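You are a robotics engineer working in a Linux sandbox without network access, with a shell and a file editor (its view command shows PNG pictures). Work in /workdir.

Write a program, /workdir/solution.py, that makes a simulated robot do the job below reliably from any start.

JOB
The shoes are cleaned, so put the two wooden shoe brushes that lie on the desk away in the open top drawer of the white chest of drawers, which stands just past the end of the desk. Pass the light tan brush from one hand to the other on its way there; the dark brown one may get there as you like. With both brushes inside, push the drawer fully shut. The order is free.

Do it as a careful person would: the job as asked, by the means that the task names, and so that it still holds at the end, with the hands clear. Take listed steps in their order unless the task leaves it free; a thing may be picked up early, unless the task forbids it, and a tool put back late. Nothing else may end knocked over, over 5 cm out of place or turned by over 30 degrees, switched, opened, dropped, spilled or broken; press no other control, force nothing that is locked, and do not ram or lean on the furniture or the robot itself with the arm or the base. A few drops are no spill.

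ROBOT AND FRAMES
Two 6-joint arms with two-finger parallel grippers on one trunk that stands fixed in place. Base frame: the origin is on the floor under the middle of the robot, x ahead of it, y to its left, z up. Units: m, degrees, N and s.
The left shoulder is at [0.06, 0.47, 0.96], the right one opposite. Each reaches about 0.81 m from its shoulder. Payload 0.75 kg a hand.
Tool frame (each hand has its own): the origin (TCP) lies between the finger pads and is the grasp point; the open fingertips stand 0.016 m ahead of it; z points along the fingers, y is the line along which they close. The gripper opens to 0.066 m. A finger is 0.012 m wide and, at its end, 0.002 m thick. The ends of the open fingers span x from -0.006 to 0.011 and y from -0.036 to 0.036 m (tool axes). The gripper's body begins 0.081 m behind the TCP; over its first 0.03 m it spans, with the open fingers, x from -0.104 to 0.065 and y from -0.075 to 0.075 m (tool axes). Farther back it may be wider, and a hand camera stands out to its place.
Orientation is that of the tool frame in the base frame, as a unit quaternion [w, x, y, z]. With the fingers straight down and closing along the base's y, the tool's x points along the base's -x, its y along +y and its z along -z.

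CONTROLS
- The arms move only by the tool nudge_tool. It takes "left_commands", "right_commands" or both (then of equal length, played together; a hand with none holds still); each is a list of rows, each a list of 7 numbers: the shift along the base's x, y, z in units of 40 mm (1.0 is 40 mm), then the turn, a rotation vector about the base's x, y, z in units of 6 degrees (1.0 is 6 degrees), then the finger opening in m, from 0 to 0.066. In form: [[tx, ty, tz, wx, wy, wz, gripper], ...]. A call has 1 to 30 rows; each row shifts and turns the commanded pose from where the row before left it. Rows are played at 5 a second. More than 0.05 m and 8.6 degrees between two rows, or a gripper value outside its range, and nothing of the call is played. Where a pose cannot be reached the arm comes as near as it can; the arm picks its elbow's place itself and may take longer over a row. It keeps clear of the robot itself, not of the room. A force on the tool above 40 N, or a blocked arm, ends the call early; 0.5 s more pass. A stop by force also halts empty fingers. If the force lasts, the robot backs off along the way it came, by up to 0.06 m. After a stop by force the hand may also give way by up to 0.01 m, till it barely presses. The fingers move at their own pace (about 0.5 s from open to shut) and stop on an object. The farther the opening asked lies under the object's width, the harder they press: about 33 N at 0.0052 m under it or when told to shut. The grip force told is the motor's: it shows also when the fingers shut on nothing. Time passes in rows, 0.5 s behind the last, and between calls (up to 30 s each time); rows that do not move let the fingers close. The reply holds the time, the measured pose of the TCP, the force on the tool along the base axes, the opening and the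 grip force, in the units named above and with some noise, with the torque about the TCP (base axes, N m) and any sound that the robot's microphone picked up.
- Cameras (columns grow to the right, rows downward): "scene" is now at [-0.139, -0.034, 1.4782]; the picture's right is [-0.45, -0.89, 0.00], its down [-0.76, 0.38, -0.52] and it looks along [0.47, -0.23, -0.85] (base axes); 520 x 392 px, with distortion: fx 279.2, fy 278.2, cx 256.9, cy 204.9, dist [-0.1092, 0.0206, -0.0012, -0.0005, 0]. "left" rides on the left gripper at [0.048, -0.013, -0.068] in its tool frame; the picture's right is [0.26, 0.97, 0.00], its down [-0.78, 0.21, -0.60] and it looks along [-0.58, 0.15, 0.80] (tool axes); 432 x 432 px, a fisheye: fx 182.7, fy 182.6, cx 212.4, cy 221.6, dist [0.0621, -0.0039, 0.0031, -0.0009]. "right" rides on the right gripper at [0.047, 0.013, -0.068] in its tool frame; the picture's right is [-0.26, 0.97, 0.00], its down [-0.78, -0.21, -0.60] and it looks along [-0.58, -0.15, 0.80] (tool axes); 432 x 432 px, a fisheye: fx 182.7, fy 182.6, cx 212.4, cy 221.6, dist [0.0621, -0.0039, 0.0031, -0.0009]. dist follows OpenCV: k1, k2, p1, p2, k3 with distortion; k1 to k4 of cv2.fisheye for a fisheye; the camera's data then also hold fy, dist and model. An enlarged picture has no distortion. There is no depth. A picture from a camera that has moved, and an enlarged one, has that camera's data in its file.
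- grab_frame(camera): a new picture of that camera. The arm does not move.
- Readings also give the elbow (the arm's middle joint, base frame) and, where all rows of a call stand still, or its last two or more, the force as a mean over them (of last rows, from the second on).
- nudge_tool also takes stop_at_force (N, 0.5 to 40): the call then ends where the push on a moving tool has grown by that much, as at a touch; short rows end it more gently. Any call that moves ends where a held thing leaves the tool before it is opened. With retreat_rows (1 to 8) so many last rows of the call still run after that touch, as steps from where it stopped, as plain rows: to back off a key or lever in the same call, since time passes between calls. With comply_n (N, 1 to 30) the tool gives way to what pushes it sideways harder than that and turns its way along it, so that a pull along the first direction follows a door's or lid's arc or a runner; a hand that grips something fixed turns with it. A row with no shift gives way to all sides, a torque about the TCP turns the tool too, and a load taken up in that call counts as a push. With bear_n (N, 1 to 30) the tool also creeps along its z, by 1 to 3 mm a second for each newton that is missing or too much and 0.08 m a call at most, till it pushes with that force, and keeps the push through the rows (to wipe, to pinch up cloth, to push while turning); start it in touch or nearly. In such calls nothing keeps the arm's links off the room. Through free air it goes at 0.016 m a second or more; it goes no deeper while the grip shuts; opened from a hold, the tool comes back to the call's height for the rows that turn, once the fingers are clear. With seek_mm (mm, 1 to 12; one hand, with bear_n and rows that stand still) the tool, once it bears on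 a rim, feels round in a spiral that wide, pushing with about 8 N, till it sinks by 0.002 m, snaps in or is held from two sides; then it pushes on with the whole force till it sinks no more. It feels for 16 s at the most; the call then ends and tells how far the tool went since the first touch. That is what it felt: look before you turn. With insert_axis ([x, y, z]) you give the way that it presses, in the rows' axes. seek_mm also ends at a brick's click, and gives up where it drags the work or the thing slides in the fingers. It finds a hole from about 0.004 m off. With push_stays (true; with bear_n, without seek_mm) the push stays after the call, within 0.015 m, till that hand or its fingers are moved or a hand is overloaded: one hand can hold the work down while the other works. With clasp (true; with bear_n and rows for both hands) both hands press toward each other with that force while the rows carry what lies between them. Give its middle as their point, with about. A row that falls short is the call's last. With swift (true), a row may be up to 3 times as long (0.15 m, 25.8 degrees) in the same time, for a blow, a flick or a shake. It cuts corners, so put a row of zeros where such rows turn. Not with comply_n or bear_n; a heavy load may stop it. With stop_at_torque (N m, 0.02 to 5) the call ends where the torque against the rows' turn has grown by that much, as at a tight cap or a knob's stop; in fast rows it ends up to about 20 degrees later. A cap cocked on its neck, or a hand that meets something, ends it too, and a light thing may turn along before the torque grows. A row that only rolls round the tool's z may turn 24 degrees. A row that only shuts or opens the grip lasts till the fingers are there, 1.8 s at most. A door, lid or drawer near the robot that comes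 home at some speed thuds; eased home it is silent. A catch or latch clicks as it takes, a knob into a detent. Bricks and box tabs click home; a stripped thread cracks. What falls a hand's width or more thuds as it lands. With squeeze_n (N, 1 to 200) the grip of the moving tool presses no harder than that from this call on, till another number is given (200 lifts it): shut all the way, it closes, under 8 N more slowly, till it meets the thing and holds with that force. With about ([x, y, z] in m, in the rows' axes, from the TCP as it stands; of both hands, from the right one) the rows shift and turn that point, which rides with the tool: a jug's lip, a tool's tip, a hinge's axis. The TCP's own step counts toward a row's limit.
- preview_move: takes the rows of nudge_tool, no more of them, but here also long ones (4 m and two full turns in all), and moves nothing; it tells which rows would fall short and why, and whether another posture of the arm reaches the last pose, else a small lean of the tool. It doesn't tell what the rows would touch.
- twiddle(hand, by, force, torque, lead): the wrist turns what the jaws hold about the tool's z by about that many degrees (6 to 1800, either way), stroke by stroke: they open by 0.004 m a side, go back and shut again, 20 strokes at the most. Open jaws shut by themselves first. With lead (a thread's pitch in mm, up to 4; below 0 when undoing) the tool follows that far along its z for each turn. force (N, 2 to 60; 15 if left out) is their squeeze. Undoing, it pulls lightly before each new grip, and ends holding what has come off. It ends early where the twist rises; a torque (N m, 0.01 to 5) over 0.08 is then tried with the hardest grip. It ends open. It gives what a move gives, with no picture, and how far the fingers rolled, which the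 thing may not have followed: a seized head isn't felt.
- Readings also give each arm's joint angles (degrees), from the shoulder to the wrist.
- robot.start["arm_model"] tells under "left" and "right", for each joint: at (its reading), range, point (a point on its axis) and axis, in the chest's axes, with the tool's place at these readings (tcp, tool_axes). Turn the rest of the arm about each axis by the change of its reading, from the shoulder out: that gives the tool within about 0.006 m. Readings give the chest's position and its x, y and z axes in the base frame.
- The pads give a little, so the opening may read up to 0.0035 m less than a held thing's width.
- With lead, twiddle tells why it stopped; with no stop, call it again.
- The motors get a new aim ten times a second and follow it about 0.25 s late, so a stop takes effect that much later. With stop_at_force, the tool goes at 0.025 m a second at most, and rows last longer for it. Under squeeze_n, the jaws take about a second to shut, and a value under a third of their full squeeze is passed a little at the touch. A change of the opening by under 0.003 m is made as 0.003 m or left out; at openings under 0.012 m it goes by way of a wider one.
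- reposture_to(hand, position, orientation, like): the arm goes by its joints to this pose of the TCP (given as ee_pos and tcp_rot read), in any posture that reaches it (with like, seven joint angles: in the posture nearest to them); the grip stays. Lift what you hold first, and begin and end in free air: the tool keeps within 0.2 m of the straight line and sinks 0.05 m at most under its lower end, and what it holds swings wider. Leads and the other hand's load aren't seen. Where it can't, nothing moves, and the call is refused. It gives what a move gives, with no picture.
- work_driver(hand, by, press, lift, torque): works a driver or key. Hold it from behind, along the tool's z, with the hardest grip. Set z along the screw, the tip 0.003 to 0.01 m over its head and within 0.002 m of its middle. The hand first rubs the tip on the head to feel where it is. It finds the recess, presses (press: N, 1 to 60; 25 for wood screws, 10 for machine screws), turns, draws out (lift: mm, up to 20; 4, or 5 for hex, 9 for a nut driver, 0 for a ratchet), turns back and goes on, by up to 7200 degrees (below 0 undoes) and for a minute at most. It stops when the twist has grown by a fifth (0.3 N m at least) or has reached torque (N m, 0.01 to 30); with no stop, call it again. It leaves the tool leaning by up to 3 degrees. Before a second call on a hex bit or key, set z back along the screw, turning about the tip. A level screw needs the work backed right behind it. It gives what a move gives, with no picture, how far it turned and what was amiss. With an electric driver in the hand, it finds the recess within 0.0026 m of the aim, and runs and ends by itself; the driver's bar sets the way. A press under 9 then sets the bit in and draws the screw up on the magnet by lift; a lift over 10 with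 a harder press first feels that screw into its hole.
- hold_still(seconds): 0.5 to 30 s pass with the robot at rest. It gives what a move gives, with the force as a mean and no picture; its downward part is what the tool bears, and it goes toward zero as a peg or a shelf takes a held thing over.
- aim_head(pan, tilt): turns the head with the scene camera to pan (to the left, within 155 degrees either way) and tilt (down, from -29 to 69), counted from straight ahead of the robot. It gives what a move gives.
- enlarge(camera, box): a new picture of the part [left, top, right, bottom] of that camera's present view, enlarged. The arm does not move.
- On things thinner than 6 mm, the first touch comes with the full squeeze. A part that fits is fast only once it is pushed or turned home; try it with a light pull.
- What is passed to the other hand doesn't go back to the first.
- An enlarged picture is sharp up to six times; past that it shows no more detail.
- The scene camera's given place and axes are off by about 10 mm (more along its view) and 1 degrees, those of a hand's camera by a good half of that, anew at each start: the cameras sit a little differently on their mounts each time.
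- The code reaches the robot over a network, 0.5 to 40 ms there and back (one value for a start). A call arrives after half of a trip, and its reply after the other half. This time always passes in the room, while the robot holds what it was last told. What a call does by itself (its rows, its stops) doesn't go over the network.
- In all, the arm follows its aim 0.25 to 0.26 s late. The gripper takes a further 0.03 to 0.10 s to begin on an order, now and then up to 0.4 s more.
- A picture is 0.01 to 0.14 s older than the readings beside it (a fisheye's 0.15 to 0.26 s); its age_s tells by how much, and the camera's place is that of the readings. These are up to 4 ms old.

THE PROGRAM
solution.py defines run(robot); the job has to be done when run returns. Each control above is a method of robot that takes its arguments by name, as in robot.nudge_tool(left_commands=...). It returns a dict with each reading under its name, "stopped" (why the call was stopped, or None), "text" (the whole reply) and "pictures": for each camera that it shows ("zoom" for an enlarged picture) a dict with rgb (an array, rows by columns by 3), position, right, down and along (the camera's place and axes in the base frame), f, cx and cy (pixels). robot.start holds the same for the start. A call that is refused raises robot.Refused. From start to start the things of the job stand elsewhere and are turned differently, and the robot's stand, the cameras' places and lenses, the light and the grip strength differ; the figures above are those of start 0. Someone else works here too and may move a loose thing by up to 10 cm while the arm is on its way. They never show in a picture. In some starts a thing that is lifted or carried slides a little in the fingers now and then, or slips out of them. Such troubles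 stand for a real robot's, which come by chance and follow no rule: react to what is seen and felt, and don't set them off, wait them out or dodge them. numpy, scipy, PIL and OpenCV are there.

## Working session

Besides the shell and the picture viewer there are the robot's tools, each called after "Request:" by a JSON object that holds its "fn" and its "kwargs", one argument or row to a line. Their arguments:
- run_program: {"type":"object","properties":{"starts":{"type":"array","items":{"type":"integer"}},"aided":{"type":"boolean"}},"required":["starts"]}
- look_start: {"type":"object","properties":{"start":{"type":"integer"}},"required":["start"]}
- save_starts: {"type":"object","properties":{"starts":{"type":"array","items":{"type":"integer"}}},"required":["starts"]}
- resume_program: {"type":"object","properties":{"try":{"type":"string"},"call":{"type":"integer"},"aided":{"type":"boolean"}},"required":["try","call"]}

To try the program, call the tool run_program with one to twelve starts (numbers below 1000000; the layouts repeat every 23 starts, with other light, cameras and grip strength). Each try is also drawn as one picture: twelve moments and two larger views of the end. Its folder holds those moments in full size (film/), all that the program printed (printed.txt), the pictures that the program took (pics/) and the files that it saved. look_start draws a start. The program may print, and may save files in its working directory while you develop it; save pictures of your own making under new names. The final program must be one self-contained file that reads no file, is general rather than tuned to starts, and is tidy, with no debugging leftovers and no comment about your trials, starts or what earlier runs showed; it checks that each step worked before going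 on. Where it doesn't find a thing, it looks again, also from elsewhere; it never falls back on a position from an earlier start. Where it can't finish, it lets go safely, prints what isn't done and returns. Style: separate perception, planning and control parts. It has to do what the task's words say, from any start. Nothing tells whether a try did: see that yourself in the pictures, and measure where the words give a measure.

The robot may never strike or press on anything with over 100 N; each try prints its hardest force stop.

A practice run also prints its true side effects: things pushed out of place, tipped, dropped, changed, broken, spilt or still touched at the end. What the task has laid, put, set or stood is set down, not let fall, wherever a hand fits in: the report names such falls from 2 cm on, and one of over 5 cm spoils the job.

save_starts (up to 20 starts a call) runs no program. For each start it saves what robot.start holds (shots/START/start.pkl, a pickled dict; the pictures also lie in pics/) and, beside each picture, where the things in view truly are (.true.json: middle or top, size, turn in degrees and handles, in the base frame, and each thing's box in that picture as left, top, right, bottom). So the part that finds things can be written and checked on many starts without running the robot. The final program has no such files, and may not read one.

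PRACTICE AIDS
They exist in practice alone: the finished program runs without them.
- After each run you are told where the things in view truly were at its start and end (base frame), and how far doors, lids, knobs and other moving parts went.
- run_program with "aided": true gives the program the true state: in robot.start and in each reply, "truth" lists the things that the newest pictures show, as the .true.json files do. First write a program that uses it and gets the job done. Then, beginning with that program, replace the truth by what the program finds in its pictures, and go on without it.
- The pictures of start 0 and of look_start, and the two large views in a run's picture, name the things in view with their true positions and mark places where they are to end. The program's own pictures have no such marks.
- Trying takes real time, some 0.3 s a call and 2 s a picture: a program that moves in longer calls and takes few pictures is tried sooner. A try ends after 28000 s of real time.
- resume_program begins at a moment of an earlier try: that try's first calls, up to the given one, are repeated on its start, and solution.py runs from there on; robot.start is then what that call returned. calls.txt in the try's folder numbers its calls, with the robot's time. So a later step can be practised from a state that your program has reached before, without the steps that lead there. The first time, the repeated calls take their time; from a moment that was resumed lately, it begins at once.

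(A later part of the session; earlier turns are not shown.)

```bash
    """The chest as the arm has to aim at it.

    The hand truly points a few degrees off its reading, so places are taken in a level frame
    and orientations from the axes that the hand camera saw.
    """

    def pose(self, point, orientation):
        return Pose(self.frame.apply(point), self.axes @ orientation)

    def place_of(self, point):
        return self.frame.inverse().apply(point)

    def expected_from(self, tool):
        return Chest(Pose(tool.p - self.axes @ self.place_of(tool.p), self.axes), self.opening, 0)

    def corrected(self, chest, tool):
        origin = tool.p - self.frame.R @ chest.pose.inverse().apply(tool.p)
        return Site(Pose(origin, self.frame.R), chest.pose.R, chest.opening)

    @property
    def gap_y(self):
        """Midway between the chest's top and the drawer's front."""
        return (TOP_EDGE + self.opening - FRONT_THICK) / 2 - 0.002

    def lookout(self, x):
        return self.pose((x, self.gap_y, 0.95), hand(0))

    def holds(self, point):
        x, y, _ = self.place_of(point)
        return abs(x) < BOX_HALF + 0.02 and -0.15 < y < self.opening

    def extra_pull(self):
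        """How far to draw the drawer out so that the hand fits in, short of the robot's stand."""
        face_y = self.frame.apply(Y * self.opening)[1]
        return min(0.23 - self.opening, -0.61 - face_y)


def free_slot(taken):
    """The x of a place in the drawer that keeps clear of the x of the brushes in it."""
    slots = (0.21, 0.05, 0.0, 0.25, -0.05)
    return max(slots, key=lambda x: min([0.145] + [abs(x - other) for other in taken]))

E
cat > src/p3_act.py <<'E'

# =============================================================================
# Control
# =============================================================================

class Setback(Exception):
    """A step did not work; a fresh look and another try may mend it."""


class Blocked(Setback):
    """The robot ended a move early."""


class Rig:
    """The robot and its latest readings."""

    def __init__(self, robot):
        self.robot, self.readings = robot, robot.start

    def call(self, control, **arguments):
        try:
            reply = getattr(self.robot, control)(**arguments)
        except self.robot.Refused as refusal:
            raise Setback(f"{control} was refused: {refusal}") from None
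        if "left_ee_pos" in reply:
            self.readings = reply
        return reply

    def scene_views(self, pan, tilt):
        """The head's view in a direction, and then its quarters enlarged."""
        self.call("aim_head", pan=pan, tilt=tilt)
        self.call("hold_still", seconds=0.5)
        whole = View(self.call("grab_frame", camera="scene")["pictures"]["scene"])
        yield whole
        height, width = whole.grey.shape
        for left, top in itertools.product((0, 0.4), (0.35, 0.05)):
            box = [int(v) for v in (left * width, top * height, (left + 0.6) * width - 1, (top + 0.6) * height)]
            yield View(self.call("enlarge", camera="scene", box=box)["pictures"]["zoom"])


class Arm:
    """One arm with its gripper and camera."""

    def __init__(self, rig, side):
        self.rig, self.side, self.model = rig, side, ArmModel(side)
        self.aim = self.pose  # the commanded pose, which the soft joints trail
        self.width = OPEN
        self.held = None  # the brush in the fingers, in the tool frame
        self.picked_from = None  # where that brush lay, and the lean it was taken with
        self.finger_pictures = []
        self.mount_shift = np.zeros(3)

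    @property
    def pose(self):
        w, x, y, z = self.rig.readings[self.side + "_tcp_rot"]
        return Pose(np.array(self.rig.readings[self.side + "_ee_pos"], float),
                    Rotation.from_quat([x, y, z, w]).as_matrix())

    @property
    def opening(self):
        return self.rig.readings[self.side + "_opening"]

    @property
    def grips_something(self):
        return self.width == 0 and self.opening > 0.008

    def look(self):
        """A picture of the hand camera, whose place is corrected by the look of the fingers."""
        self.rig.call("hold_still", seconds=0.5)
        view = View(self.rig.call("grab_frame", camera=self.side)["pictures"][self.side])
        if self.opening > OPEN - 0.0006 and len(self.finger_pictures) < 3:
            self.finger_pictures.append(view.grey)
            mount = self.pose.inverse() @ view.pose
            self.mount_shift = mount_error(view, mount, np.max(self.finger_pictures, axis=0))
        view.pose = view.pose.shifted(self.pose.R @ self.mount_shift)
        return view

    def follow(self, poses, step=0.035, keep_lead=False, **options):
        """Move through poses. keep_lead aims beyond them by as much as the arm now trails."""
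        if keep_lead:
            lead = np.clip(self.aim.p - self.pose.p, -0.018, 0.018)
            twist = turn(np.clip(turn_vector(self.aim.R @ self.pose.R.T), -5, 5))
            poses = [Pose(pose.p + lead, twist @ pose.R) for pose in poses]
        rows = []
        for a, b in zip([self.aim] + poses, poses):
            shift, swing = b.p - a.p, turn_vector(b.R @ a.R.T)
            count = int(max(np.linalg.norm(shift) / step, np.linalg.norm(swing) / 8)) + 1
            rows += [[*(shift / count / 0.04), *(swing / count / 6), self.width]] * count
        for first in range(0, len(rows), 30):
            commands = {self.side + "_commands": np.array(rows[first:first + 30]).tolist()}
            stopped = self.rig.call("nudge_tool", **commands, **options)["stopped"]
            if stopped:
                self.aim = self.pose
                raise Blocked(stopped)
        self.aim = poses[-1]

    def travel(self, goal):
        self.follow(self.model.path(self.pose, goal), step=0.045)

    def steer(self, goal, step=0.015, tolerance=0.0025, corrections=2):
        """Move straight to goal and work off what the arm falls short by."""
        self.follow([goal], step, keep_lead=True)
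        for _ in range(corrections):
            if np.linalg.norm(self.pose.p - goal.p) < tolerance:
                break
            self.follow([goal], step, keep_lead=True)

    def rise(self, z=CARRY_Z):
        """Go up as straight as the arm's length allows."""
        start = self.pose
        if start.p[2] < z - 0.02:
            heights = np.linspace(start.p[2], z, 2 + int((z - start.p[2]) / 0.025))[1:]
            self.follow([self.model.drawn_in(start.at_height(height)) for height in heights], step=0.03)

    def park(self):
        self.rise()
        if np.linalg.norm(self.pose.p - self.model.home.p) > 0.03:
            self.travel(self.model.home)

    def fingers(self, width):
        self.width = width
        self.follow([self.aim, self.aim])
        for _ in range(3):
            closing = self.rig.readings[self.side + "_grasp_force"] < 5
            if not (closing if width == 0 else abs(self.opening - width) > 0.004):
                break
            self.follow([self.aim])

    def release(self):
        self.held = None
        self.fingers(OPEN)

    def check_hold(self):
        """Make sure that the brush is still in the fingers, and see how it sits there."""
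        view = self.look()
        if not self.grips_something:
            raise Setback(f"the {self.held.brush.name} has slipped from the {self.side} hand")
        self.held = find_held(view, self.pose, self.held) or self.held
        return view

    def lay_down(self, spot, axes, lean):
        """Set the held brush down at spot, let go of it and rise."""
        path = laying_path(self.held, spot, axes, lean)
        self.steer(self.model.drawn_in(path[0].at_height(self.pose.p[2])), tolerance=0.004)
        self.follow([path[0].shifted(UP * 0.03)], step=0.018)
        self.steer(path[0].shifted(UP * 0.014), step=0.012, tolerance=0.004, corrections=1)
        try:
            self.follow(path, step=0.008, keep_lead=True)
            if self.pose.p[2] > path[-1].p[2] + 0.004:
                self.follow([self.pose.shifted(UP * -0.004)], keep_lead=True)
        except Blocked:
            if self.pose.p[2] > path[-1].p[2] + 0.025:
                raise
        self.release()
        self.rise(0.95)


def on_desk(point):
    return 0.25 < point[0] < 1.05 and abs(point[1]) < 0.95


class Job:
    """The steps of the job, each of which checks its own outcome."""

    def __init__(self, robot):
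        self.rig = Rig(robot)
        self.left, self.right = Arm(self.rig, "left"), Arm(self.rig, "right")
        self.site = None
        self.last_seen = {}  # brush name -> place on the desk
        self.stowed = {}  # brush name -> x in the drawer
        self.handled = set()  # names of the brushes that may have tumbled
        self.passed = False
        self.shut = False

    # ---- finding things ----

    def locate_chest(self):
        for pan, tilt in ((-62, 45), (-80, 50), (-45, 45)):
            view = next(self.rig.scene_views(pan, tilt))
            beside_robot = Chest(Pose(np.array([0.1, -0.9, 0.0]), np.eye(3)), 0.2, 0)
            chest = find_chest(view, beside_robot, (0.22, 0.2, 0.12), 0.65)
            if chest:
                axes = turn(UP * heading_of(chest.pose.R[:, 0]))
                self.site = Site(Pose(chest.pose.apply(UP * FRONT_TOP) * FLAT, axes), axes, chest.opening)
                return
        raise Setback("the chest of drawers was not found")

    def sight_chest(self, view, reach, least_quality):
        """Correct the chest's place by a view of the right hand; tell whether it showed."""
        chest = find_chest(view, self.site.expected_from(self.right.pose), reach, least_quality)
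        if chest:
            self.site = self.site.corrected(chest, self.right.pose)
        return chest is not None

    def measure_drawer(self, reach):
        for x in (0.22, 0.17, 0.27):
            self.right.travel(self.site.lookout(x))
            if self.sight_chest(self.right.look(), reach, 0.7):
                return
        raise Setback("the drawer does not show where it was expected")

    def spot_on_desk(self, view, brush, near=None, within=0.3):
        def plausible(point):
            return on_desk(point) and (near is None or np.linalg.norm((point - near) * FLAT) < within)

        seen = find_lying(view, brush._replace(roll=0), DESK_Z, plausible, brush.name in self.handled)
        if seen:
            self.last_seen[brush.name] = seen.pose.p
        return seen

    def search_desk(self, brush):
        """Look over the desk with the head, and then with the hands."""
        self.right.park()
        self.left.park()
        for pan, tilt in ((0, 42), (30, 45), (-30, 45)):
            for view in self.rig.scene_views(pan, tilt):
                if self.spot_on_desk(view, brush):
                    return
        for arm in (self.left, self.right):
            for heading in (-25, 5, 35):
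                outward = along(heading if arm is self.right else -heading)
                arm.travel(survey_pose(arm.model, arm.model.shoulder + 0.6 * outward).shifted(UP * 0.06))
                if self.spot_on_desk(arm.look(), brush):
                    return
            arm.park()
        raise Setback(f"the {brush.name} is not to be seen on the desk")

    def spot_in_drawer(self, brush, lookouts):
        """Look for a brush in the drawer and note where it lies."""
        for x in lookouts:
            self.right.travel(self.site.lookout(x))
            seen = find_lying(self.right.look(), brush, BOX_FLOOR, self.site.holds, True)
            if seen and seen.pose.p[2] < BOX_FLOOR + 0.06:
                self.stowed[brush.name] = self.site.place_of(seen.pose.p)[0]
                return True
        return False

    # ---- the drawer ----

    def make_room(self):
        """Draw the drawer out a little more, so that the hand passes freely in front of the top."""
        self.measure_drawer((0.06, 0.06, 0.025))
        pull = self.site.extra_pull()
        if pull < 0.008:
            return
        arm = self.right
        pinch = self.site.pose((0.26, self.site.opening - FRONT_THICK / 2, FRONT_TOP - 0.005), hand(0))
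        arm.travel(pinch.shifted(UP * 0.08))
        arm.steer(pinch.shifted(UP * 0.035), tolerance=0.005, corrections=1)
        arm.steer(pinch, tolerance=0.004, corrections=1)
        arm.fingers(0)
        if not 0.012 < arm.opening < 0.036:
            raise Setback("the fingers missed the drawer's front")
        start = arm.pose
        arm.steer(start.shifted(self.site.frame.R @ Y * pull), step=0.008, tolerance=0.004, corrections=1)
        self.site = self.site._replace(opening=self.site.opening + (arm.pose.p - start.p) @ self.site.frame.R @ Y)
        arm.fingers(OPEN)
        arm.rise()
        self.measure_drawer((0.02, 0.03, 0.02))

    def shut_drawer(self):
        """Push the front with the fingertips until it goes no farther."""
        arm, tips, pushing = self.right, 0.013, hand(-90, 45)

        def front_at(opening, z=0.79):
            return self.site.pose((0.29, opening + tips, z), pushing)

        arm.travel(front_at(self.site.opening + 0.045, CARRY_Z))
        self.sight_chest(arm.look(), (0.025, 0.04, 0.01), 0.6)
        arm.fingers(0)
        arm.follow([front_at(self.site.opening + 0.045)])
        arm.steer(front_at(self.site.opening + 0.02), tolerance=0.005, corrections=1)
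        arm.steer(front_at(0.03), corrections=0)
        for _ in range(8):
            before = self.site.place_of(arm.pose.p)[1]
            try:
                arm.follow([front_at(min(before - tips, 0) - 0.012)], step=0.0025, stop_at_force=14)
            except Blocked:
                if before - self.site.place_of(arm.pose.p)[1] < 0.002:
                    break
        left_open = self.site.place_of(arm.pose.p)[1] - tips
        print('shut at', round(left_open, 4))
        arm.follow([front_at(left_open + 0.05), front_at(left_open + 0.09, CARRY_Z)])
        arm.fingers(OPEN)
        if left_open > 0.018:
            self.site = self.site._replace(opening=left_open)
            raise Setback("the drawer stopped short")
        self.shut = True

    # ---- picking up ----

    def survey(self, brush):
        """Find the brush on the desk with the camera of the hand that is to take it."""
        for _ in range(2):
            if brush.name not in self.last_seen:
                self.search_desk(brush)
            place = self.last_seen.pop(brush.name)
            on_the_left = np.linalg.norm((place - self.right.model.shoulder) * FLAT) > 0.8
            left_first = not self.passed if brush is TAN else on_the_left
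            arm, other = (self.left, self.right) if left_first else (self.right, self.left)
            other.park()
            arm.travel(survey_pose(arm.model, place))
            seen = self.spot_on_desk(arm.look(), brush, place)
            if seen:
                return arm, seen
        raise Setback(f"the hand camera does not show the {brush.name}")

    def straddle(self, arm, seen, grip):
        """Bring the open fingers down round the brush, steering by the hand camera."""
        arm.travel(arm.model.drawn_in(grip.pose(seen).shifted(UP * 0.07)))
        for height, tolerance in ((None, 0.015), (0.036, 0.003)):
            for _ in range(4):
                if height:
                    arm.steer(grip.pose(seen).shifted(UP * height))
                now = self.spot_on_desk(arm.look(), seen.brush, seen.pose.p, 0.2)
                now = now and now.facing(seen.pose.R[:, 0])
                if not now or np.linalg.norm(now.pose.p - seen.pose.p) > 0.04 \
                        or abs(wrap(now.heading - seen.heading)) > 15:
                    raise Setback(f"the {seen.brush.name} is no longer where it was")
                seen, goal = now, grip.pose(now)
                if not grip.is_possible(arm.model, seen, 20):
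                    raise Setback(f"the {seen.brush.name} lies too far off for this grip")
                if abs((goal.p - arm.pose.p) @ along(seen.heading + 90)) < tolerance:
                    break
                if not height:
                    arm.steer(arm.model.drawn_in(goal.shifted(UP * 0.06)), corrections=1)
        if grip.opening < OPEN:
            arm.fingers(grip.opening)
        arm.steer(grip.pose(seen), step=0.01, corrections=2 if grip.is_square else 1)
        now = find_near(arm.look(), seen, 0.005, 3)
        if not now or np.linalg.norm(now.pose.p - seen.pose.p) > 0.02:
            raise Setback(f"the {seen.brush.name} is not between the fingers")
        aside = along(seen.heading + 90) * ((grip.pose(now).p - arm.pose.p) @ along(seen.heading + 90))
        if np.linalg.norm(aside) > 0.004:
            arm.steer(arm.pose.shifted(aside), corrections=1)
        return now

    def turn_on_desk(self, arm, seen, grip):
        """Turn a brush on the spot so that it can be gripped squarely."""
        seen = self.straddle(arm, seen, grip)
        self.handled.add(seen.brush.name)
        arm.fingers(0)
        try:
            path = turning_path(arm.model, seen, arm.pose)
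            if path and arm.grips_something:
                arm.follow(path, step=0.008)
                arm.steer(path[-1].shifted(UP * -0.011), step=0.005, corrections=1)
        finally:
            arm.fingers(grip.opening)
        arm.rise()
        arm.fingers(OPEN)

    def pick(self, brush):
        for _ in range(4):
            arm, seen = self.survey(brush)
            plan = square_grip(arm.model, seen, to_pass=arm is self.left)
            print('plan', brush.name[:4], arm.side, seen.pose.p.round(3), round(seen.heading), seen.brush.roll, plan and plan[1][:3])
            if plan:
                break
            plan = turning_grip(arm.model, seen)
            print('turn', plan and plan[1][:3])
            if not plan:
                raise Setback(f"the {brush.name} lies out of reach")
            self.turn_on_desk(arm, *plan)
        else:
            raise Setback(f"the {brush.name} could not be turned into reach")
        seen = self.straddle(arm, *plan)
        self.handled.add(brush.name)
        arm.fingers(0)
        if not brush.height - 0.008 < arm.opening < brush.width + 0.004:
            arm.release()
            raise Setback(f"the fingers did not close squarely on the {brush.name}")
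        arm.held = squarely_held(arm.pose, seen)
        arm.picked_from = (seen, plan[1].lean)
        arm.rise()
        arm.check_hold()
        if not is_deep_in_fingers(arm.held) or (arm is self.left and not is_fit_to_pass(arm.held, 68)):
            self.put_back(arm)
            raise Setback(f"the {brush.name} has slid in the fingers")

    def put_back(self, arm):
        """Set the held brush down on the desk where it was taken."""
        seen, lean = arm.picked_from
        spot = Pose(seen.pose.p, turn(UP * seen.heading))
        arm.travel(arm.model.drawn_in(laying_path(arm.held, spot, spot.R, lean)[0].at_height(CARRY_Z)))
        arm.check_hold()
        arm.lay_down(spot, spot.R, lean)

    # ---- passing and stowing ----

    def pass_to_right(self):
        giver, taker = self.left, self.right
        taker.park()
        giver.travel(offering_pose(giver.held))
        giver.check_hold()
        seen = giver.held._replace(pose=giver.pose @ giver.held.pose)

        def beside(ahead, above):
            return taking_pose(seen).shifted(seen.pose.R @ (X * ahead + UP * above))

        def offered(spread, swing):
            now = find_near(taker.look(), seen, spread, swing)
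            if not giver.grips_something:
                raise Setback(f"the {seen.brush.name} has slipped from the left hand")
            if not now:
                raise Setback(f"the right hand does not see the {seen.brush.name}")
            return now

        if not is_fit_to_pass(giver.held, 90):
            raise Setback(f"the {seen.brush.name} hangs too steeply to be passed")
        taker.travel(beside(0.055, 0.055))
        seen = offered(0.02, 8)
        for ahead, above in ((0.02, 0.032), (0, 0)):
            for _ in range(4):
                taker.steer(beside(ahead, above), step=0.012)
                seen = offered(0.01, 6)
                error = (beside(ahead, above).p - taker.pose.p) @ seen.pose.R
                if (np.abs(error) < (0.005, 0.003, 0.004)).all():
                    break
        taker.fingers(0)
        if not seen.brush.height - 0.008 < taker.opening < seen.brush.width + 0.004:
            raise Setback(f"the right hand did not close squarely on the {seen.brush.name}")
        taker.held, taker.picked_from = squarely_held(taker.pose, seen), None
        self.passed = self.passed or seen.brush.name == TAN.name
        giver.release()
        giver.follow([giver.pose.shifted(-0.08 * along(seen.heading))], step=0.02)

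    def stow(self, brush):
        arm = self.right
        x = free_slot(self.stowed.values())

        def laying():
            spot = Pose(self.site.frame.apply((x, self.site.gap_y, BOX_FLOOR + brush.height / 2)), self.site.frame.R)
            return spot, self.site.axes, np.clip(level_lean(arm.held), -10, 10)

        arm.travel(laying_path(arm.held, *laying())[0].at_height(0.94))
        self.sight_chest(arm.check_hold(), (0.001, 0.025, 0.002), 0.45)
        arm.lay_down(*laying())
        if not self.spot_in_drawer(brush, (x, x + 0.06, x - 0.06)):
            raise Setback(f"the {brush.name} does not show in the drawer")

    def put_away(self, brush):
        if not (self.left.held or self.right.held):
            may_have_fallen_in = brush.name not in self.last_seen and brush.name in self.handled
            if may_have_fallen_in and self.spot_in_drawer(brush, (0.22, 0.05)):
                return
            self.pick(brush)
        if self.left.held:
            self.pass_to_right()
        self.last_seen.pop(brush.name, None)
        self.stow(brush)

    # ---- the whole job ----

    def recover(self):
        """After a setback, free the hands of all but a brush that the right one holds."""
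        for arm in (self.right, self.left):
            if not (arm.held and arm.grips_something):
                arm.release()
        if self.left.held and np.linalg.norm(self.left.pose.p - self.right.pose.p) < 0.2:
            self.right.follow([self.right.pose.shifted(HANDOVER.R @ X * 0.06 + UP * 0.05)], step=0.02)
        self.right.rise()
        self.left.rise()
        if self.left.held:
            self.put_back(self.left)

    def persist(self, step, tries, *arguments):
        """Try a step until it works; tell whether it did."""
        for attempt in range(tries):
            try:
                if attempt:
                    self.recover()
                step(*arguments)
                return True
            except Setback as setback:
                print(f"Setback: {setback}")
        return False

    def let_go(self):
        """Leave the hands empty and clear."""
        self.recover()
        if self.right.held and self.right.picked_from:
            self.put_back(self.right)
        elif self.right.held:
            self.stow(self.right.held.brush)
        self.right.park()
        self.left.park()

    def carry_out(self):
        self.persist(self.let_go, 2)
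        if self.persist(self.locate_chest, 2) and self.persist(self.make_room, 3):
            for brush in (DARK, TAN):
                if not self.persist(self.put_away, 8, brush):
                    self.persist(self.let_go, 2)
            if len(self.stowed) == 2:
                self.persist(self.shut_drawer, 3)
        self.persist(self.let_go, 2)

    def undone(self):
        missing = [f"the {brush.name} is not in the drawer" for brush in (DARK, TAN) if brush.name not in self.stowed]
        if not self.passed:
            missing.append(f"the {TAN.name} was not passed from hand to hand")
        if not self.shut:
            missing.append("the drawer is not shut")
        return missing


def run(robot):
    job = Job(robot)
    job.carry_out()
    undone = job.undone()
    print("Not done: " + "; ".join(undone) + "." if undone else "Both brushes are in the drawer and it is shut.")
E
python3 - <<'E'
s=open('/workdir/src/p2_plan.py').read()
s=s.replace('''def level_lean(held):''','''def squarely_held(tool, seen):
    """The brush in the tool frame once the fingers have closed on it and lined it up."""
    local = tool.inverse() @ seen.pose
    lean = level_lean(seen._replace(pose=local))
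    return seen._replace(pose=Pose(local.p * (1, 0, 1), hand(0, lean).T))


def level_lean(held):''')
open('/workdir/src/p2_plan.py','w').write(s)
E
cat > src/p9_dev.py <<'E'


class _Logged:
    def __init__(self, robot):
        self._r = robot; self.start = robot.start; self.Refused = robot.Refused; self.log = [('start:', robot.start)]
    def __getattr__(self, name):
        def f(**kw):
            import sys
            fr = sys._getframe(1); names = []
            while fr and len(names) < 9:
                names.append(fr.f_code.co_name); fr = fr.f_back
            r = getattr(self._r, name)(**kw)
            names = [n for n in names if n not in ('call', 'follow', 'persist', 'carry_out', 'run', '<module>', 'put_away')]
            e = dict(r); e['kw'] = kw
            self.log.append((name + ':' + '<'.join(names[:3]), e)); return r
        return f
_run = run
def run(robot):
    import pickle
    L = _Logged(robot)
    def spy(name):
        fn = globals()[name]
        def g(*a, **k):
            out = fn(*a, **k)
            L.log[-1][1].setdefault('found', []).append((name, None if out is None else (tuple(out.pose), tuple(out.brush) if hasattr(out, 'brush') else out.opening, out[2]), tuple(a[0].pose)))
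            return out
        globals()[name] = g
    for n in ('find_lying', 'find_near', 'find_held', 'find_chest'): spy(n)
    try: _run(L)
    finally: pickle.dump(L.log, open('log.pkl', 'wb'))
E
cat > build.sh <<'E'
#!/bin/bash
cd /workdir
if [ "$1" = final ]; then cat src/p0_head.py src/p1_see.py src/p2_plan.py src/p3_act.py > solution.py
else cat src/p0_head.py src/p1_see.py src/p2_plan.py src/p3_act.py $2 src/p9_dev.py > solution.py; fi
python3 -c "import solution"
E
chmod +x build.sh; ./build.sh; cat > t2.py <<'E'
from solution import *
import pickle,json,glob,time,sys
sys.path.insert(0,'dev'); import base
m=ArmModel('right'); k=base.Kin('right'); P=Pose(np.array([0.5,-0.3,0.8]),hand(30,20,10)); print(m.inverse(P),k.ik(*P)[0],m.forward(m.inverse(P)).p, np.abs(m.forward(m.inverse(P)).R-P.R).max())
print(np.abs(hand(30,20,10)-base.rot(UP,30)@base.rot(X,10)@base.rot(Y,-20)@base.DOWN).max())
for i in range(1,23):
    T={}
    for f in glob.glob(f'shots/{i}/pics/*.true.json'):
        j=json.load(open(f)); j=j if isinstance(j,list) else j.get('things',j)
        for t in j:
            if 'brush' in t['name']: T[t['name'][:5]]=t
    out=[]
    for n,side,b in (('horse','right',DARK),('crepe','left',TAN)):
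        m=ArmModel(side); s=Sighting(b,Pose(np.array(T[n]['centre']),turn(UP*T[n]['yaw'])),1); t0=time.time()
        p=square_grip(m,s,side=='left')
        if p: out.append(f'{n} {p[1][:3]} q {m.inverse(p[1].pose(p[0])).round()[2:]}')
        else:
            p=turning_grip(m,s); out.append(f'{n} TURN {p and p[1][:3]} {p and len(turning_path(m,p[0],p[1].pose(p[0])))*5-5} {time.time()-t0:.2f}s')
    print(i,' | '.join(out))
E
python3 t2.py
```

```text
[ 15.16339581  28.7080432  105.57615745  28.02814379  31.46992535
 -35.31348019] [ 15.16339581  28.7080432  105.57615745  28.02814379  31.46992535
 -35.31348019] [ 0.5 -0.3  0.8] 1.1102230246251565e-16
1.6653345369377348e-16
1 horse (30, 0, 0) q [ 41. -31.  65.  80.] | crepe (40, 0, 0) q [ 66. -42.  71. 116.]
2 horse (0, 0, 0) q [98. -0. 48. 89.] | crepe (40, 0, 0) q [ 71. -50.  51.  99.]
3 horse (0, 0, 0) q [43. -0. 75. 53.] | crepe (40, 0, 0) q [ 102.   70.   33. -112.]
4 horse (25, 0, 0) q [ 42. -22.  58.  57.] | crepe (40, 0, 0) q [ 54.  44.  47. -78.]
5 horse (0, 0, 0) q [ 35.   0.  79. -81.] | crepe (40, 0, 0) q [ 75. -52.  36.  85.]
6 horse (0, 0, 0) q [77. -0. 58.  9.] | crepe (40, 0, 0) q [100. -65.  38. 114.]
7 horse (0, 0, 0) q [76. -0. 59.  2.] | crepe (40, 0, 0) q [ 82. -44.  66. 125.]
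8 horse (25, 0, 0) q [ 55.  17.  47. -41.] | crepe (40, 0, 0) q [ 60. -32.  28.  47.]
9 horse (0, 0, 0) q [ 75.   0.  59. -61.] | crepe (35, 0, 0) q [ 89. -24.  14.  31.]
10 horse (20, 0, 0) q [54. -8. 50. 23.] | crepe (40, 0, 0) q [  51.   43.   71. -104.]
11 horse (20, 0, 0) q [ 51. -11.  52.  32.] | crepe (45, 0, 0) q [ 112. -139.   16.  150.]
12 horse TURN (35, -15, -10) 65 0.08s | crepe (40, 0, 0) q [  68.   43.   69. -115.]
13 horse (15, 0, 0) q [59. -9. 54. 34.] | crepe (45, 0, 5) q [ 117.  146.   18. -157.]
14 horse (15, 0, 0) q [ 47.  11.  61. -43.] | crepe TURN (30, -15, -5) 65 0.05s
15 horse TURN (30, 10, 10) 75 0.05s | crepe (40, 0, 0) q [ 89. -56.  46. 110.]
16 horse (0, 0, 0) q [68. -0. 63.  7.] | crepe (40, 0, 0) q [  59.   41.   76. -116.]
17 horse (0, 0, 0) q [53. -0. 70. 82.] | crepe (40, 0, 0) q [ 65. -49.  45.  87.]
18 horse (0, 0, 0) q [ 48.   0.  73. -30.] | crepe (40, 0, 0) q [  55.   41.   76. -113.]
19 horse (25, 0, 0) q [ 51. -16.  49.  39.] | crepe TURN (30, 25, 5) 75 0.10s
20 horse (15, 0, 0) q [ 40.  14.  69. -63.] | crepe TURN (25, 5, 5) 75 0.02s
21 horse (5, 0, 0) q [ 46.   4.  70. -48.] | crepe (40, 0, 0) q [  86.   47.   62. -123.]
22 horse (20, 0, 0) q [51.  0. 50. -1.] | crepe (40, 0, 0) q [ 77. -53.  46.  99.]
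```

```bash
cd /workdir && ls && cat build.sh && wc -l src/* && cat src/p0_head.py src/p2_plan.py
```

```text
__pycache__
build.sh
cal.py
data.py
dev
ev.py
lg.py
mont.py
pics
runs
shots
solution.py
src
start0
t.py
t2.py
tab.py
v
#!/bin/bash
cd /workdir
if [ "$1" = final ]; then cat src/p0_head.py src/p1_see.py src/p2_plan.py src/p3_act.py > solution.py
else cat src/p0_head.py src/p1_see.py src/p2_plan.py src/p3_act.py $2 src/p9_dev.py > solution.py; fi
python3 -c "import solution"
   74 src/p0_head.py
  462 src/p1_see.py
  243 src/p2_plan.py
  512 src/p3_act.py
   30 src/p9_dev.py
 1321 total
"""Put two shoe brushes away in the open top drawer and push the drawer shut.

The file has four parts: geometry, perception, planning and control. Lengths
are in metres, angles in degrees, and all is in the base frame unless it says
otherwise.
"""
import itertools
from collections import namedtuple

import cv2
import numpy as np
from scipy.ndimage import map_coordinates
from scipy.optimize import least_squares
from scipy.spatial.transform import Rotation

# =============================================================================
# Geometry
# =============================================================================
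X, Y, UP = np.eye(3)
FLAT = np.array([1.0, 1.0, 0.0])


def unit(v):
    v = np.asarray(v, float)
    return v / np.linalg.norm(v, axis=-1, keepdims=True)


def turn(vector):
    """Rotation matrix of a rotation vector in degrees."""
    return cv2.Rodrigues(np.radians(np.asarray(vector, float)))[0]


def turn_vector(matrix):
    return np.degrees(Rotation.from_matrix(matrix).as_rotvec())


def along(heading):
    return np.array([np.cos(np.radians(heading)), np.sin(np.radians(heading)), 0.0])


def heading_of(v):
    return np.degrees(np.arctan2(v[1], v[0]))


def wrap(angle, period=360.0):
    return (angle + period / 2) % period - period / 2


class Pose(namedtuple("Pose", "p R")):
    """A place p and an orientation R."""

    def __matmul__(self, other):
        return Pose(self.p + self.R @ other.p, self.R @ other.R)

    def inverse(self):
        return Pose(-self.R.T @ self.p, self.R.T)

    def apply(self, points):
        return np.asarray(points) @ self.R.T + self.p

    def shifted(self, shift):
        return Pose(self.p + shift, self.R)

    def at_height(self, z):
        return self.shifted(UP * (z - self.p[2]))


def hand(heading, lean=0.0, roll=0.0):
    """Tool orientation with the fingers down and the camera looking along heading.

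    lean swings the fingertips forward along heading, roll swings them to the left.
    """
    return turn(UP * heading) @ turn(X * roll) @ turn(Y * (180 - lean))


# =============================================================================
# Planning
# =============================================================================
OPEN = 0.066
CARRY_Z = 0.93
GRIP_HEIGHT = 0.023  # of the TCP over the underside of a brush
END_GRIP = 0.022  # from a brush's end to the fingers that hold it there
HANDOVER = Pose(np.array([0.40, -0.10, 0.92]), turn(UP * -60))
FINGERTIPS = np.array([(x, y, 0.016) for x in (-0.003, 0.008) for y in (-0.032, 0.032)])
HAND_BODY = np.array([(0.035, -0.075, -0.081), (0.035, 0.075, -0.081), (0.062, -0.03, -0.062),
                      (0.062, 0.03, -0.062), (-0.112, 0.0, -0.095)])


class ArmModel:
    """Kinematics of one arm: shoulder yaw and pitch, elbow, and a roll-pitch-roll wrist."""

    UPPER, FORE, WRIST, CRANK = 0.3059, 0.3, 0.1997, 11.31
    LOW = np.array([-170, -100, 2, -165, 12, -165])
    HIGH = np.array([170, 66, 170, 165, 123, 165])

    def __init__(self, side):
        self.shoulder = np.array([0.06, 0.47 if side == "left" else -0.47, 0.96])
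        self.home = Pose(self.shoulder + [0.30, 0.05 if side == "left" else 0.0, 0.09], hand(0))

    def forward(self, q):
        upper = turn(UP * q[0]) @ turn(Y * (q[1] + self.CRANK))
        fore = turn(UP * q[0]) @ turn(Y * (q[1] + q[2]))
        tool = fore @ turn(UP * q[3]) @ turn(Y * q[4]) @ turn(UP * q[5])
        return Pose(self.shoulder + (upper * self.UPPER + fore * self.FORE + tool * self.WRIST) @ UP, tool)

    def inverse(self, pose):
        """Joint angles for a pose, or those of the stretched arm that comes nearest to it."""
        wrist = pose.p - pose.R[:, 2] * self.WRIST - self.shoulder
        cosine = (wrist @ wrist - self.UPPER**2 - self.FORE**2) / (2 * self.UPPER * self.FORE)
        bend = np.arccos(np.clip(cosine, -1, 1))
        pitch = (np.arctan2(np.hypot(*wrist[:2]), wrist[2])
                 - np.arctan2(self.FORE * np.sin(bend), self.UPPER + self.FORE * np.cos(bend)))
        yaw, pitch, bend = heading_of(wrist), np.degrees(pitch), np.degrees(bend)
        rest = (turn(UP * yaw) @ turn(Y * (pitch + bend))).T @ pose.R
        return np.array([yaw, pitch - self.CRANK, bend + self.CRANK, heading_of(rest[:, 2]),
                         np.degrees(np.arccos(np.clip(rest[2, 2], -1, 1))),
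                         np.degrees(np.arctan2(rest[2, 1], -rest[2, 0]))])

    def reaches(self, pose, elbow=28):
        q = self.inverse(pose)
        return q[2] > elbow and (q > self.LOW).all() and (q < self.HIGH).all()

    def outward(self, point):
        return unit((point - self.shoulder) * FLAT)

    def drawn_in(self, pose):
        """The pose, moved towards the shoulder as far as the arm's length asks."""
        for _ in range(60):
            if self.inverse(pose)[2] > 34:
                break
            pose = pose.shifted(-0.005 * self.outward(pose.p))
        return pose

    def path(self, start, goal):
        """Poses along an even motion of the joints, kept from sagging between its ends."""
        q0, q1 = self.inverse(start), self.inverse(goal)
        shares = np.linspace(0, 1, 3 + int(np.abs(q1 - q0).max() / 4))[1:-1]
        poses = [self.forward(q0 + (q1 - q0) * share) for share in shares]
        lowest = min(start.p[2], goal.p[2])
        return [pose.at_height(max(pose.p[2], lowest)) for pose in poses] + [goal]


def survey_pose(model, point):
    """A pose from which the hand camera looks down on a point of the desk."""
    outward = model.outward(point)
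    for lean in (15, 22, 30):
        pose = Pose(point - 0.06 * outward, hand(heading_of(outward), lean)).at_height(CARRY_Z)
        if model.reaches(pose, 34):
            break
    return model.drawn_in(pose)


# ---- grips ------------------------------------------------------------------

class Grip(namedtuple("Grip", "lean roll skew offset")):
    """How the hand stands to a brush that faces its way; offset runs from the brush's middle."""

    @property
    def is_square(self):
        return abs(self.roll) <= 5 and abs(self.skew) <= 5

    @property
    def opening(self):
        return OPEN if abs(self.roll) <= 10 else 0.06

    def pose(self, seen):
        axes = hand(seen.heading + self.skew, self.lean, self.roll)
        height = max(GRIP_HEIGHT, 0.001 - (FINGERTIPS @ axes[2]).min())
        across = along(seen.heading + 90)
        aside = (height - 0.02) * (axes[:, 2] @ across) / axes[2, 2]
        return Pose(seen.pose.p + along(seen.heading) * self.offset + across * aside
                    + UP * (height - seen.brush.height / 2), axes)

    def is_possible(self, model, seen, elbow):
        pose = self.pose(seen)
        return (model.reaches(pose, elbow) and model.reaches(pose.shifted(UP * 0.035), elbow - 4)
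                and pose.apply(HAND_BODY)[:, 2].min() > seen.pose.p[2] - 0.006)


def both_ways(seen):
    return seen, seen.facing(-seen.pose.R[:, 0])


def square_grip(model, seen, to_pass):
    """The best grip for carrying, as (the brush facing the hand's way, grip), or None."""
    end = END_GRIP - seen.brush.length / 2
    stances = ([(lean, end, abs(lean - 40)) for lean in (35, 40, 45)] if to_pass else
               [(lean, 0.0 if lean <= 10 else -0.015 if lean <= 20 else -0.03, lean) for lean in range(0, 50, 5)])
    options = []
    for facing, (lean, offset, cost), roll, skew in itertools.product(both_ways(seen), stances, *[(0, 5, -5)] * 2):
        grip = Grip(lean, roll, skew, offset)
        if grip.is_possible(model, facing, 34):
            q = model.inverse(grip.pose(facing))
            cost += 3 * abs(roll) + 2 * abs(skew) + 0.1 * abs(q[5]) + 0.8 * max(0, 52 - q[2])
            options.append((cost, facing, grip))
    return min(options, key=lambda option: option[0])[1:] if options else None


def turned(pose, centre, angle):
    return Pose(centre + turn(UP * angle) @ (pose.p - centre), turn(UP * angle) @ pose.R)


def turning_path(model, seen, pose):
    """Poses that lift a gripped brush a little and turn it on the spot to point away from the arm."""
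    whole = wrap(heading_of(model.outward(seen.pose.p)) - seen.heading)
    path = []
    for angle in np.sign(whole) * np.arange(0, min(abs(whole), 76), 5):
        step = turned(pose, seen.pose.p, angle).shifted(UP * 0.012)
        if not model.reaches(step, 22):
            break
        path.append(step)
    return path


def turning_grip(model, seen):
    """A slanted grip that serves to turn a brush which lies across the arm's farthest reach."""
    slants = itertools.product(range(-45, 46, 5), range(-20, 21, 5), range(20, 51, 5))
    for roll, skew, lean in sorted(slants, key=lambda s: s[0]**2 + 1.3 * s[1]**2 + 0.2 * (s[2] - 35)**2):
        grip = Grip(lean, roll, skew, 0.025 - seen.brush.length / 2)
        for facing in both_ways(seen):
            if grip.is_possible(model, facing, 30) and len(turning_path(model, facing, grip.pose(facing))) > 5:
                return facing, grip
    return None


def taking_pose(seen):
    """Where the second hand takes the free end of a brush that the first one offers."""
    offset = np.array([seen.brush.length / 2 - END_GRIP, 0, GRIP_HEIGHT - seen.brush.height / 2])
    return seen.pose @ Pose(offset, hand(0, -10))


# ---- a brush in the hand ----------------------------------------------------

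def squarely_held(tool, seen):
    """The brush in the tool frame once the fingers have closed on it and lined it up."""
    local = tool.inverse() @ seen.pose
    lean = level_lean(seen._replace(pose=local))
    return seen._replace(pose=Pose(local.p * (1, 0, 1), hand(0, lean).T))


def level_lean(held):
    """The hand's lean at which the held brush lies level."""
    forward = held.pose.R[:, 0]
    return np.degrees(np.arctan2(forward[2], -forward[0]))


def is_deep_in_fingers(held):
    return held.pose.inverse().apply(UP * 0.016)[2] < held.brush.height / 2 - 0.008


def is_fit_to_pass(held, greatest_lean):
    return held.pose.inverse().p[0] < -0.02 and 22 < level_lean(held) < greatest_lean


def offering_pose(held):
    axes = HANDOVER.R @ hand(0, np.clip(level_lean(held), 38, 52))
    return Pose(HANDOVER.p - axes @ held.pose.p, axes)


def laying_path(held, spot, axes, lean):
    """Tool poses that lay the held brush flat with its middle at the pose spot.

    A brush that hangs aslant lands with its low end first and then swivels in the fingers.
    """
    pitch = np.clip(level_lean(held) - lean, -90, 90)
    tcp = held.pose.inverse().p
    tcp[2] = max(tcp[2], 0.02 - held.brush.height / 2)
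    toe = np.array([np.sign(pitch) * held.brush.length, 0, -held.brush.height]) / 2
    return [Pose(spot.apply(toe + turn(Y * angle) @ (tcp - toe)), axes @ hand(0, lean))
            for angle in np.linspace(pitch, 0, 2 + int(abs(pitch) / 8))]


# ---- the drawer -------------------------------------------------------------

class Site(namedtuple("Site", "frame axes opening")):
    """The chest as the arm has to aim at it.

    The hand truly points a few degrees off its reading, so places are taken in a level frame
    and orientations from the axes that the hand camera saw.
    """

    def pose(self, point, orientation):
        return Pose(self.frame.apply(point), self.axes @ orientation)

    def place_of(self, point):
        return self.frame.inverse().apply(point)

    def expected_from(self, tool):
        return Chest(Pose(tool.p - self.axes @ self.place_of(tool.p), self.axes), self.opening, 0)

    def corrected(self, chest, tool):
        origin = tool.p - self.frame.R @ chest.pose.inverse().apply(tool.p)
        return Site(Pose(origin, self.frame.R), chest.pose.R, chest.opening)

    @property
    def gap_y(self):
        """Midway between the chest's top and the drawer's front."""
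        return (TOP_EDGE + self.opening - FRONT_THICK) / 2 - 0.002

    def lookout(self, x):
        return self.pose((x, self.gap_y, 0.95), hand(0))

    def holds(self, point):
        x, y, _ = self.place_of(point)
        return abs(x) < BOX_HALF + 0.02 and -0.15 < y < self.opening

    def extra_pull(self):
        """How far to draw the drawer out so that the hand fits in, short of the robot's stand."""
        face_y = self.frame.apply(Y * self.opening)[1]
        return min(0.23 - self.opening, -0.61 - face_y)


def free_slot(taken):
    """The x of a place in the drawer that keeps clear of the x of the brushes in it."""
    slots = (0.21, 0.05, 0.0, 0.25, -0.05)
    return max(slots, key=lambda x: min([0.145] + [abs(x - other) for other in taken]))
```

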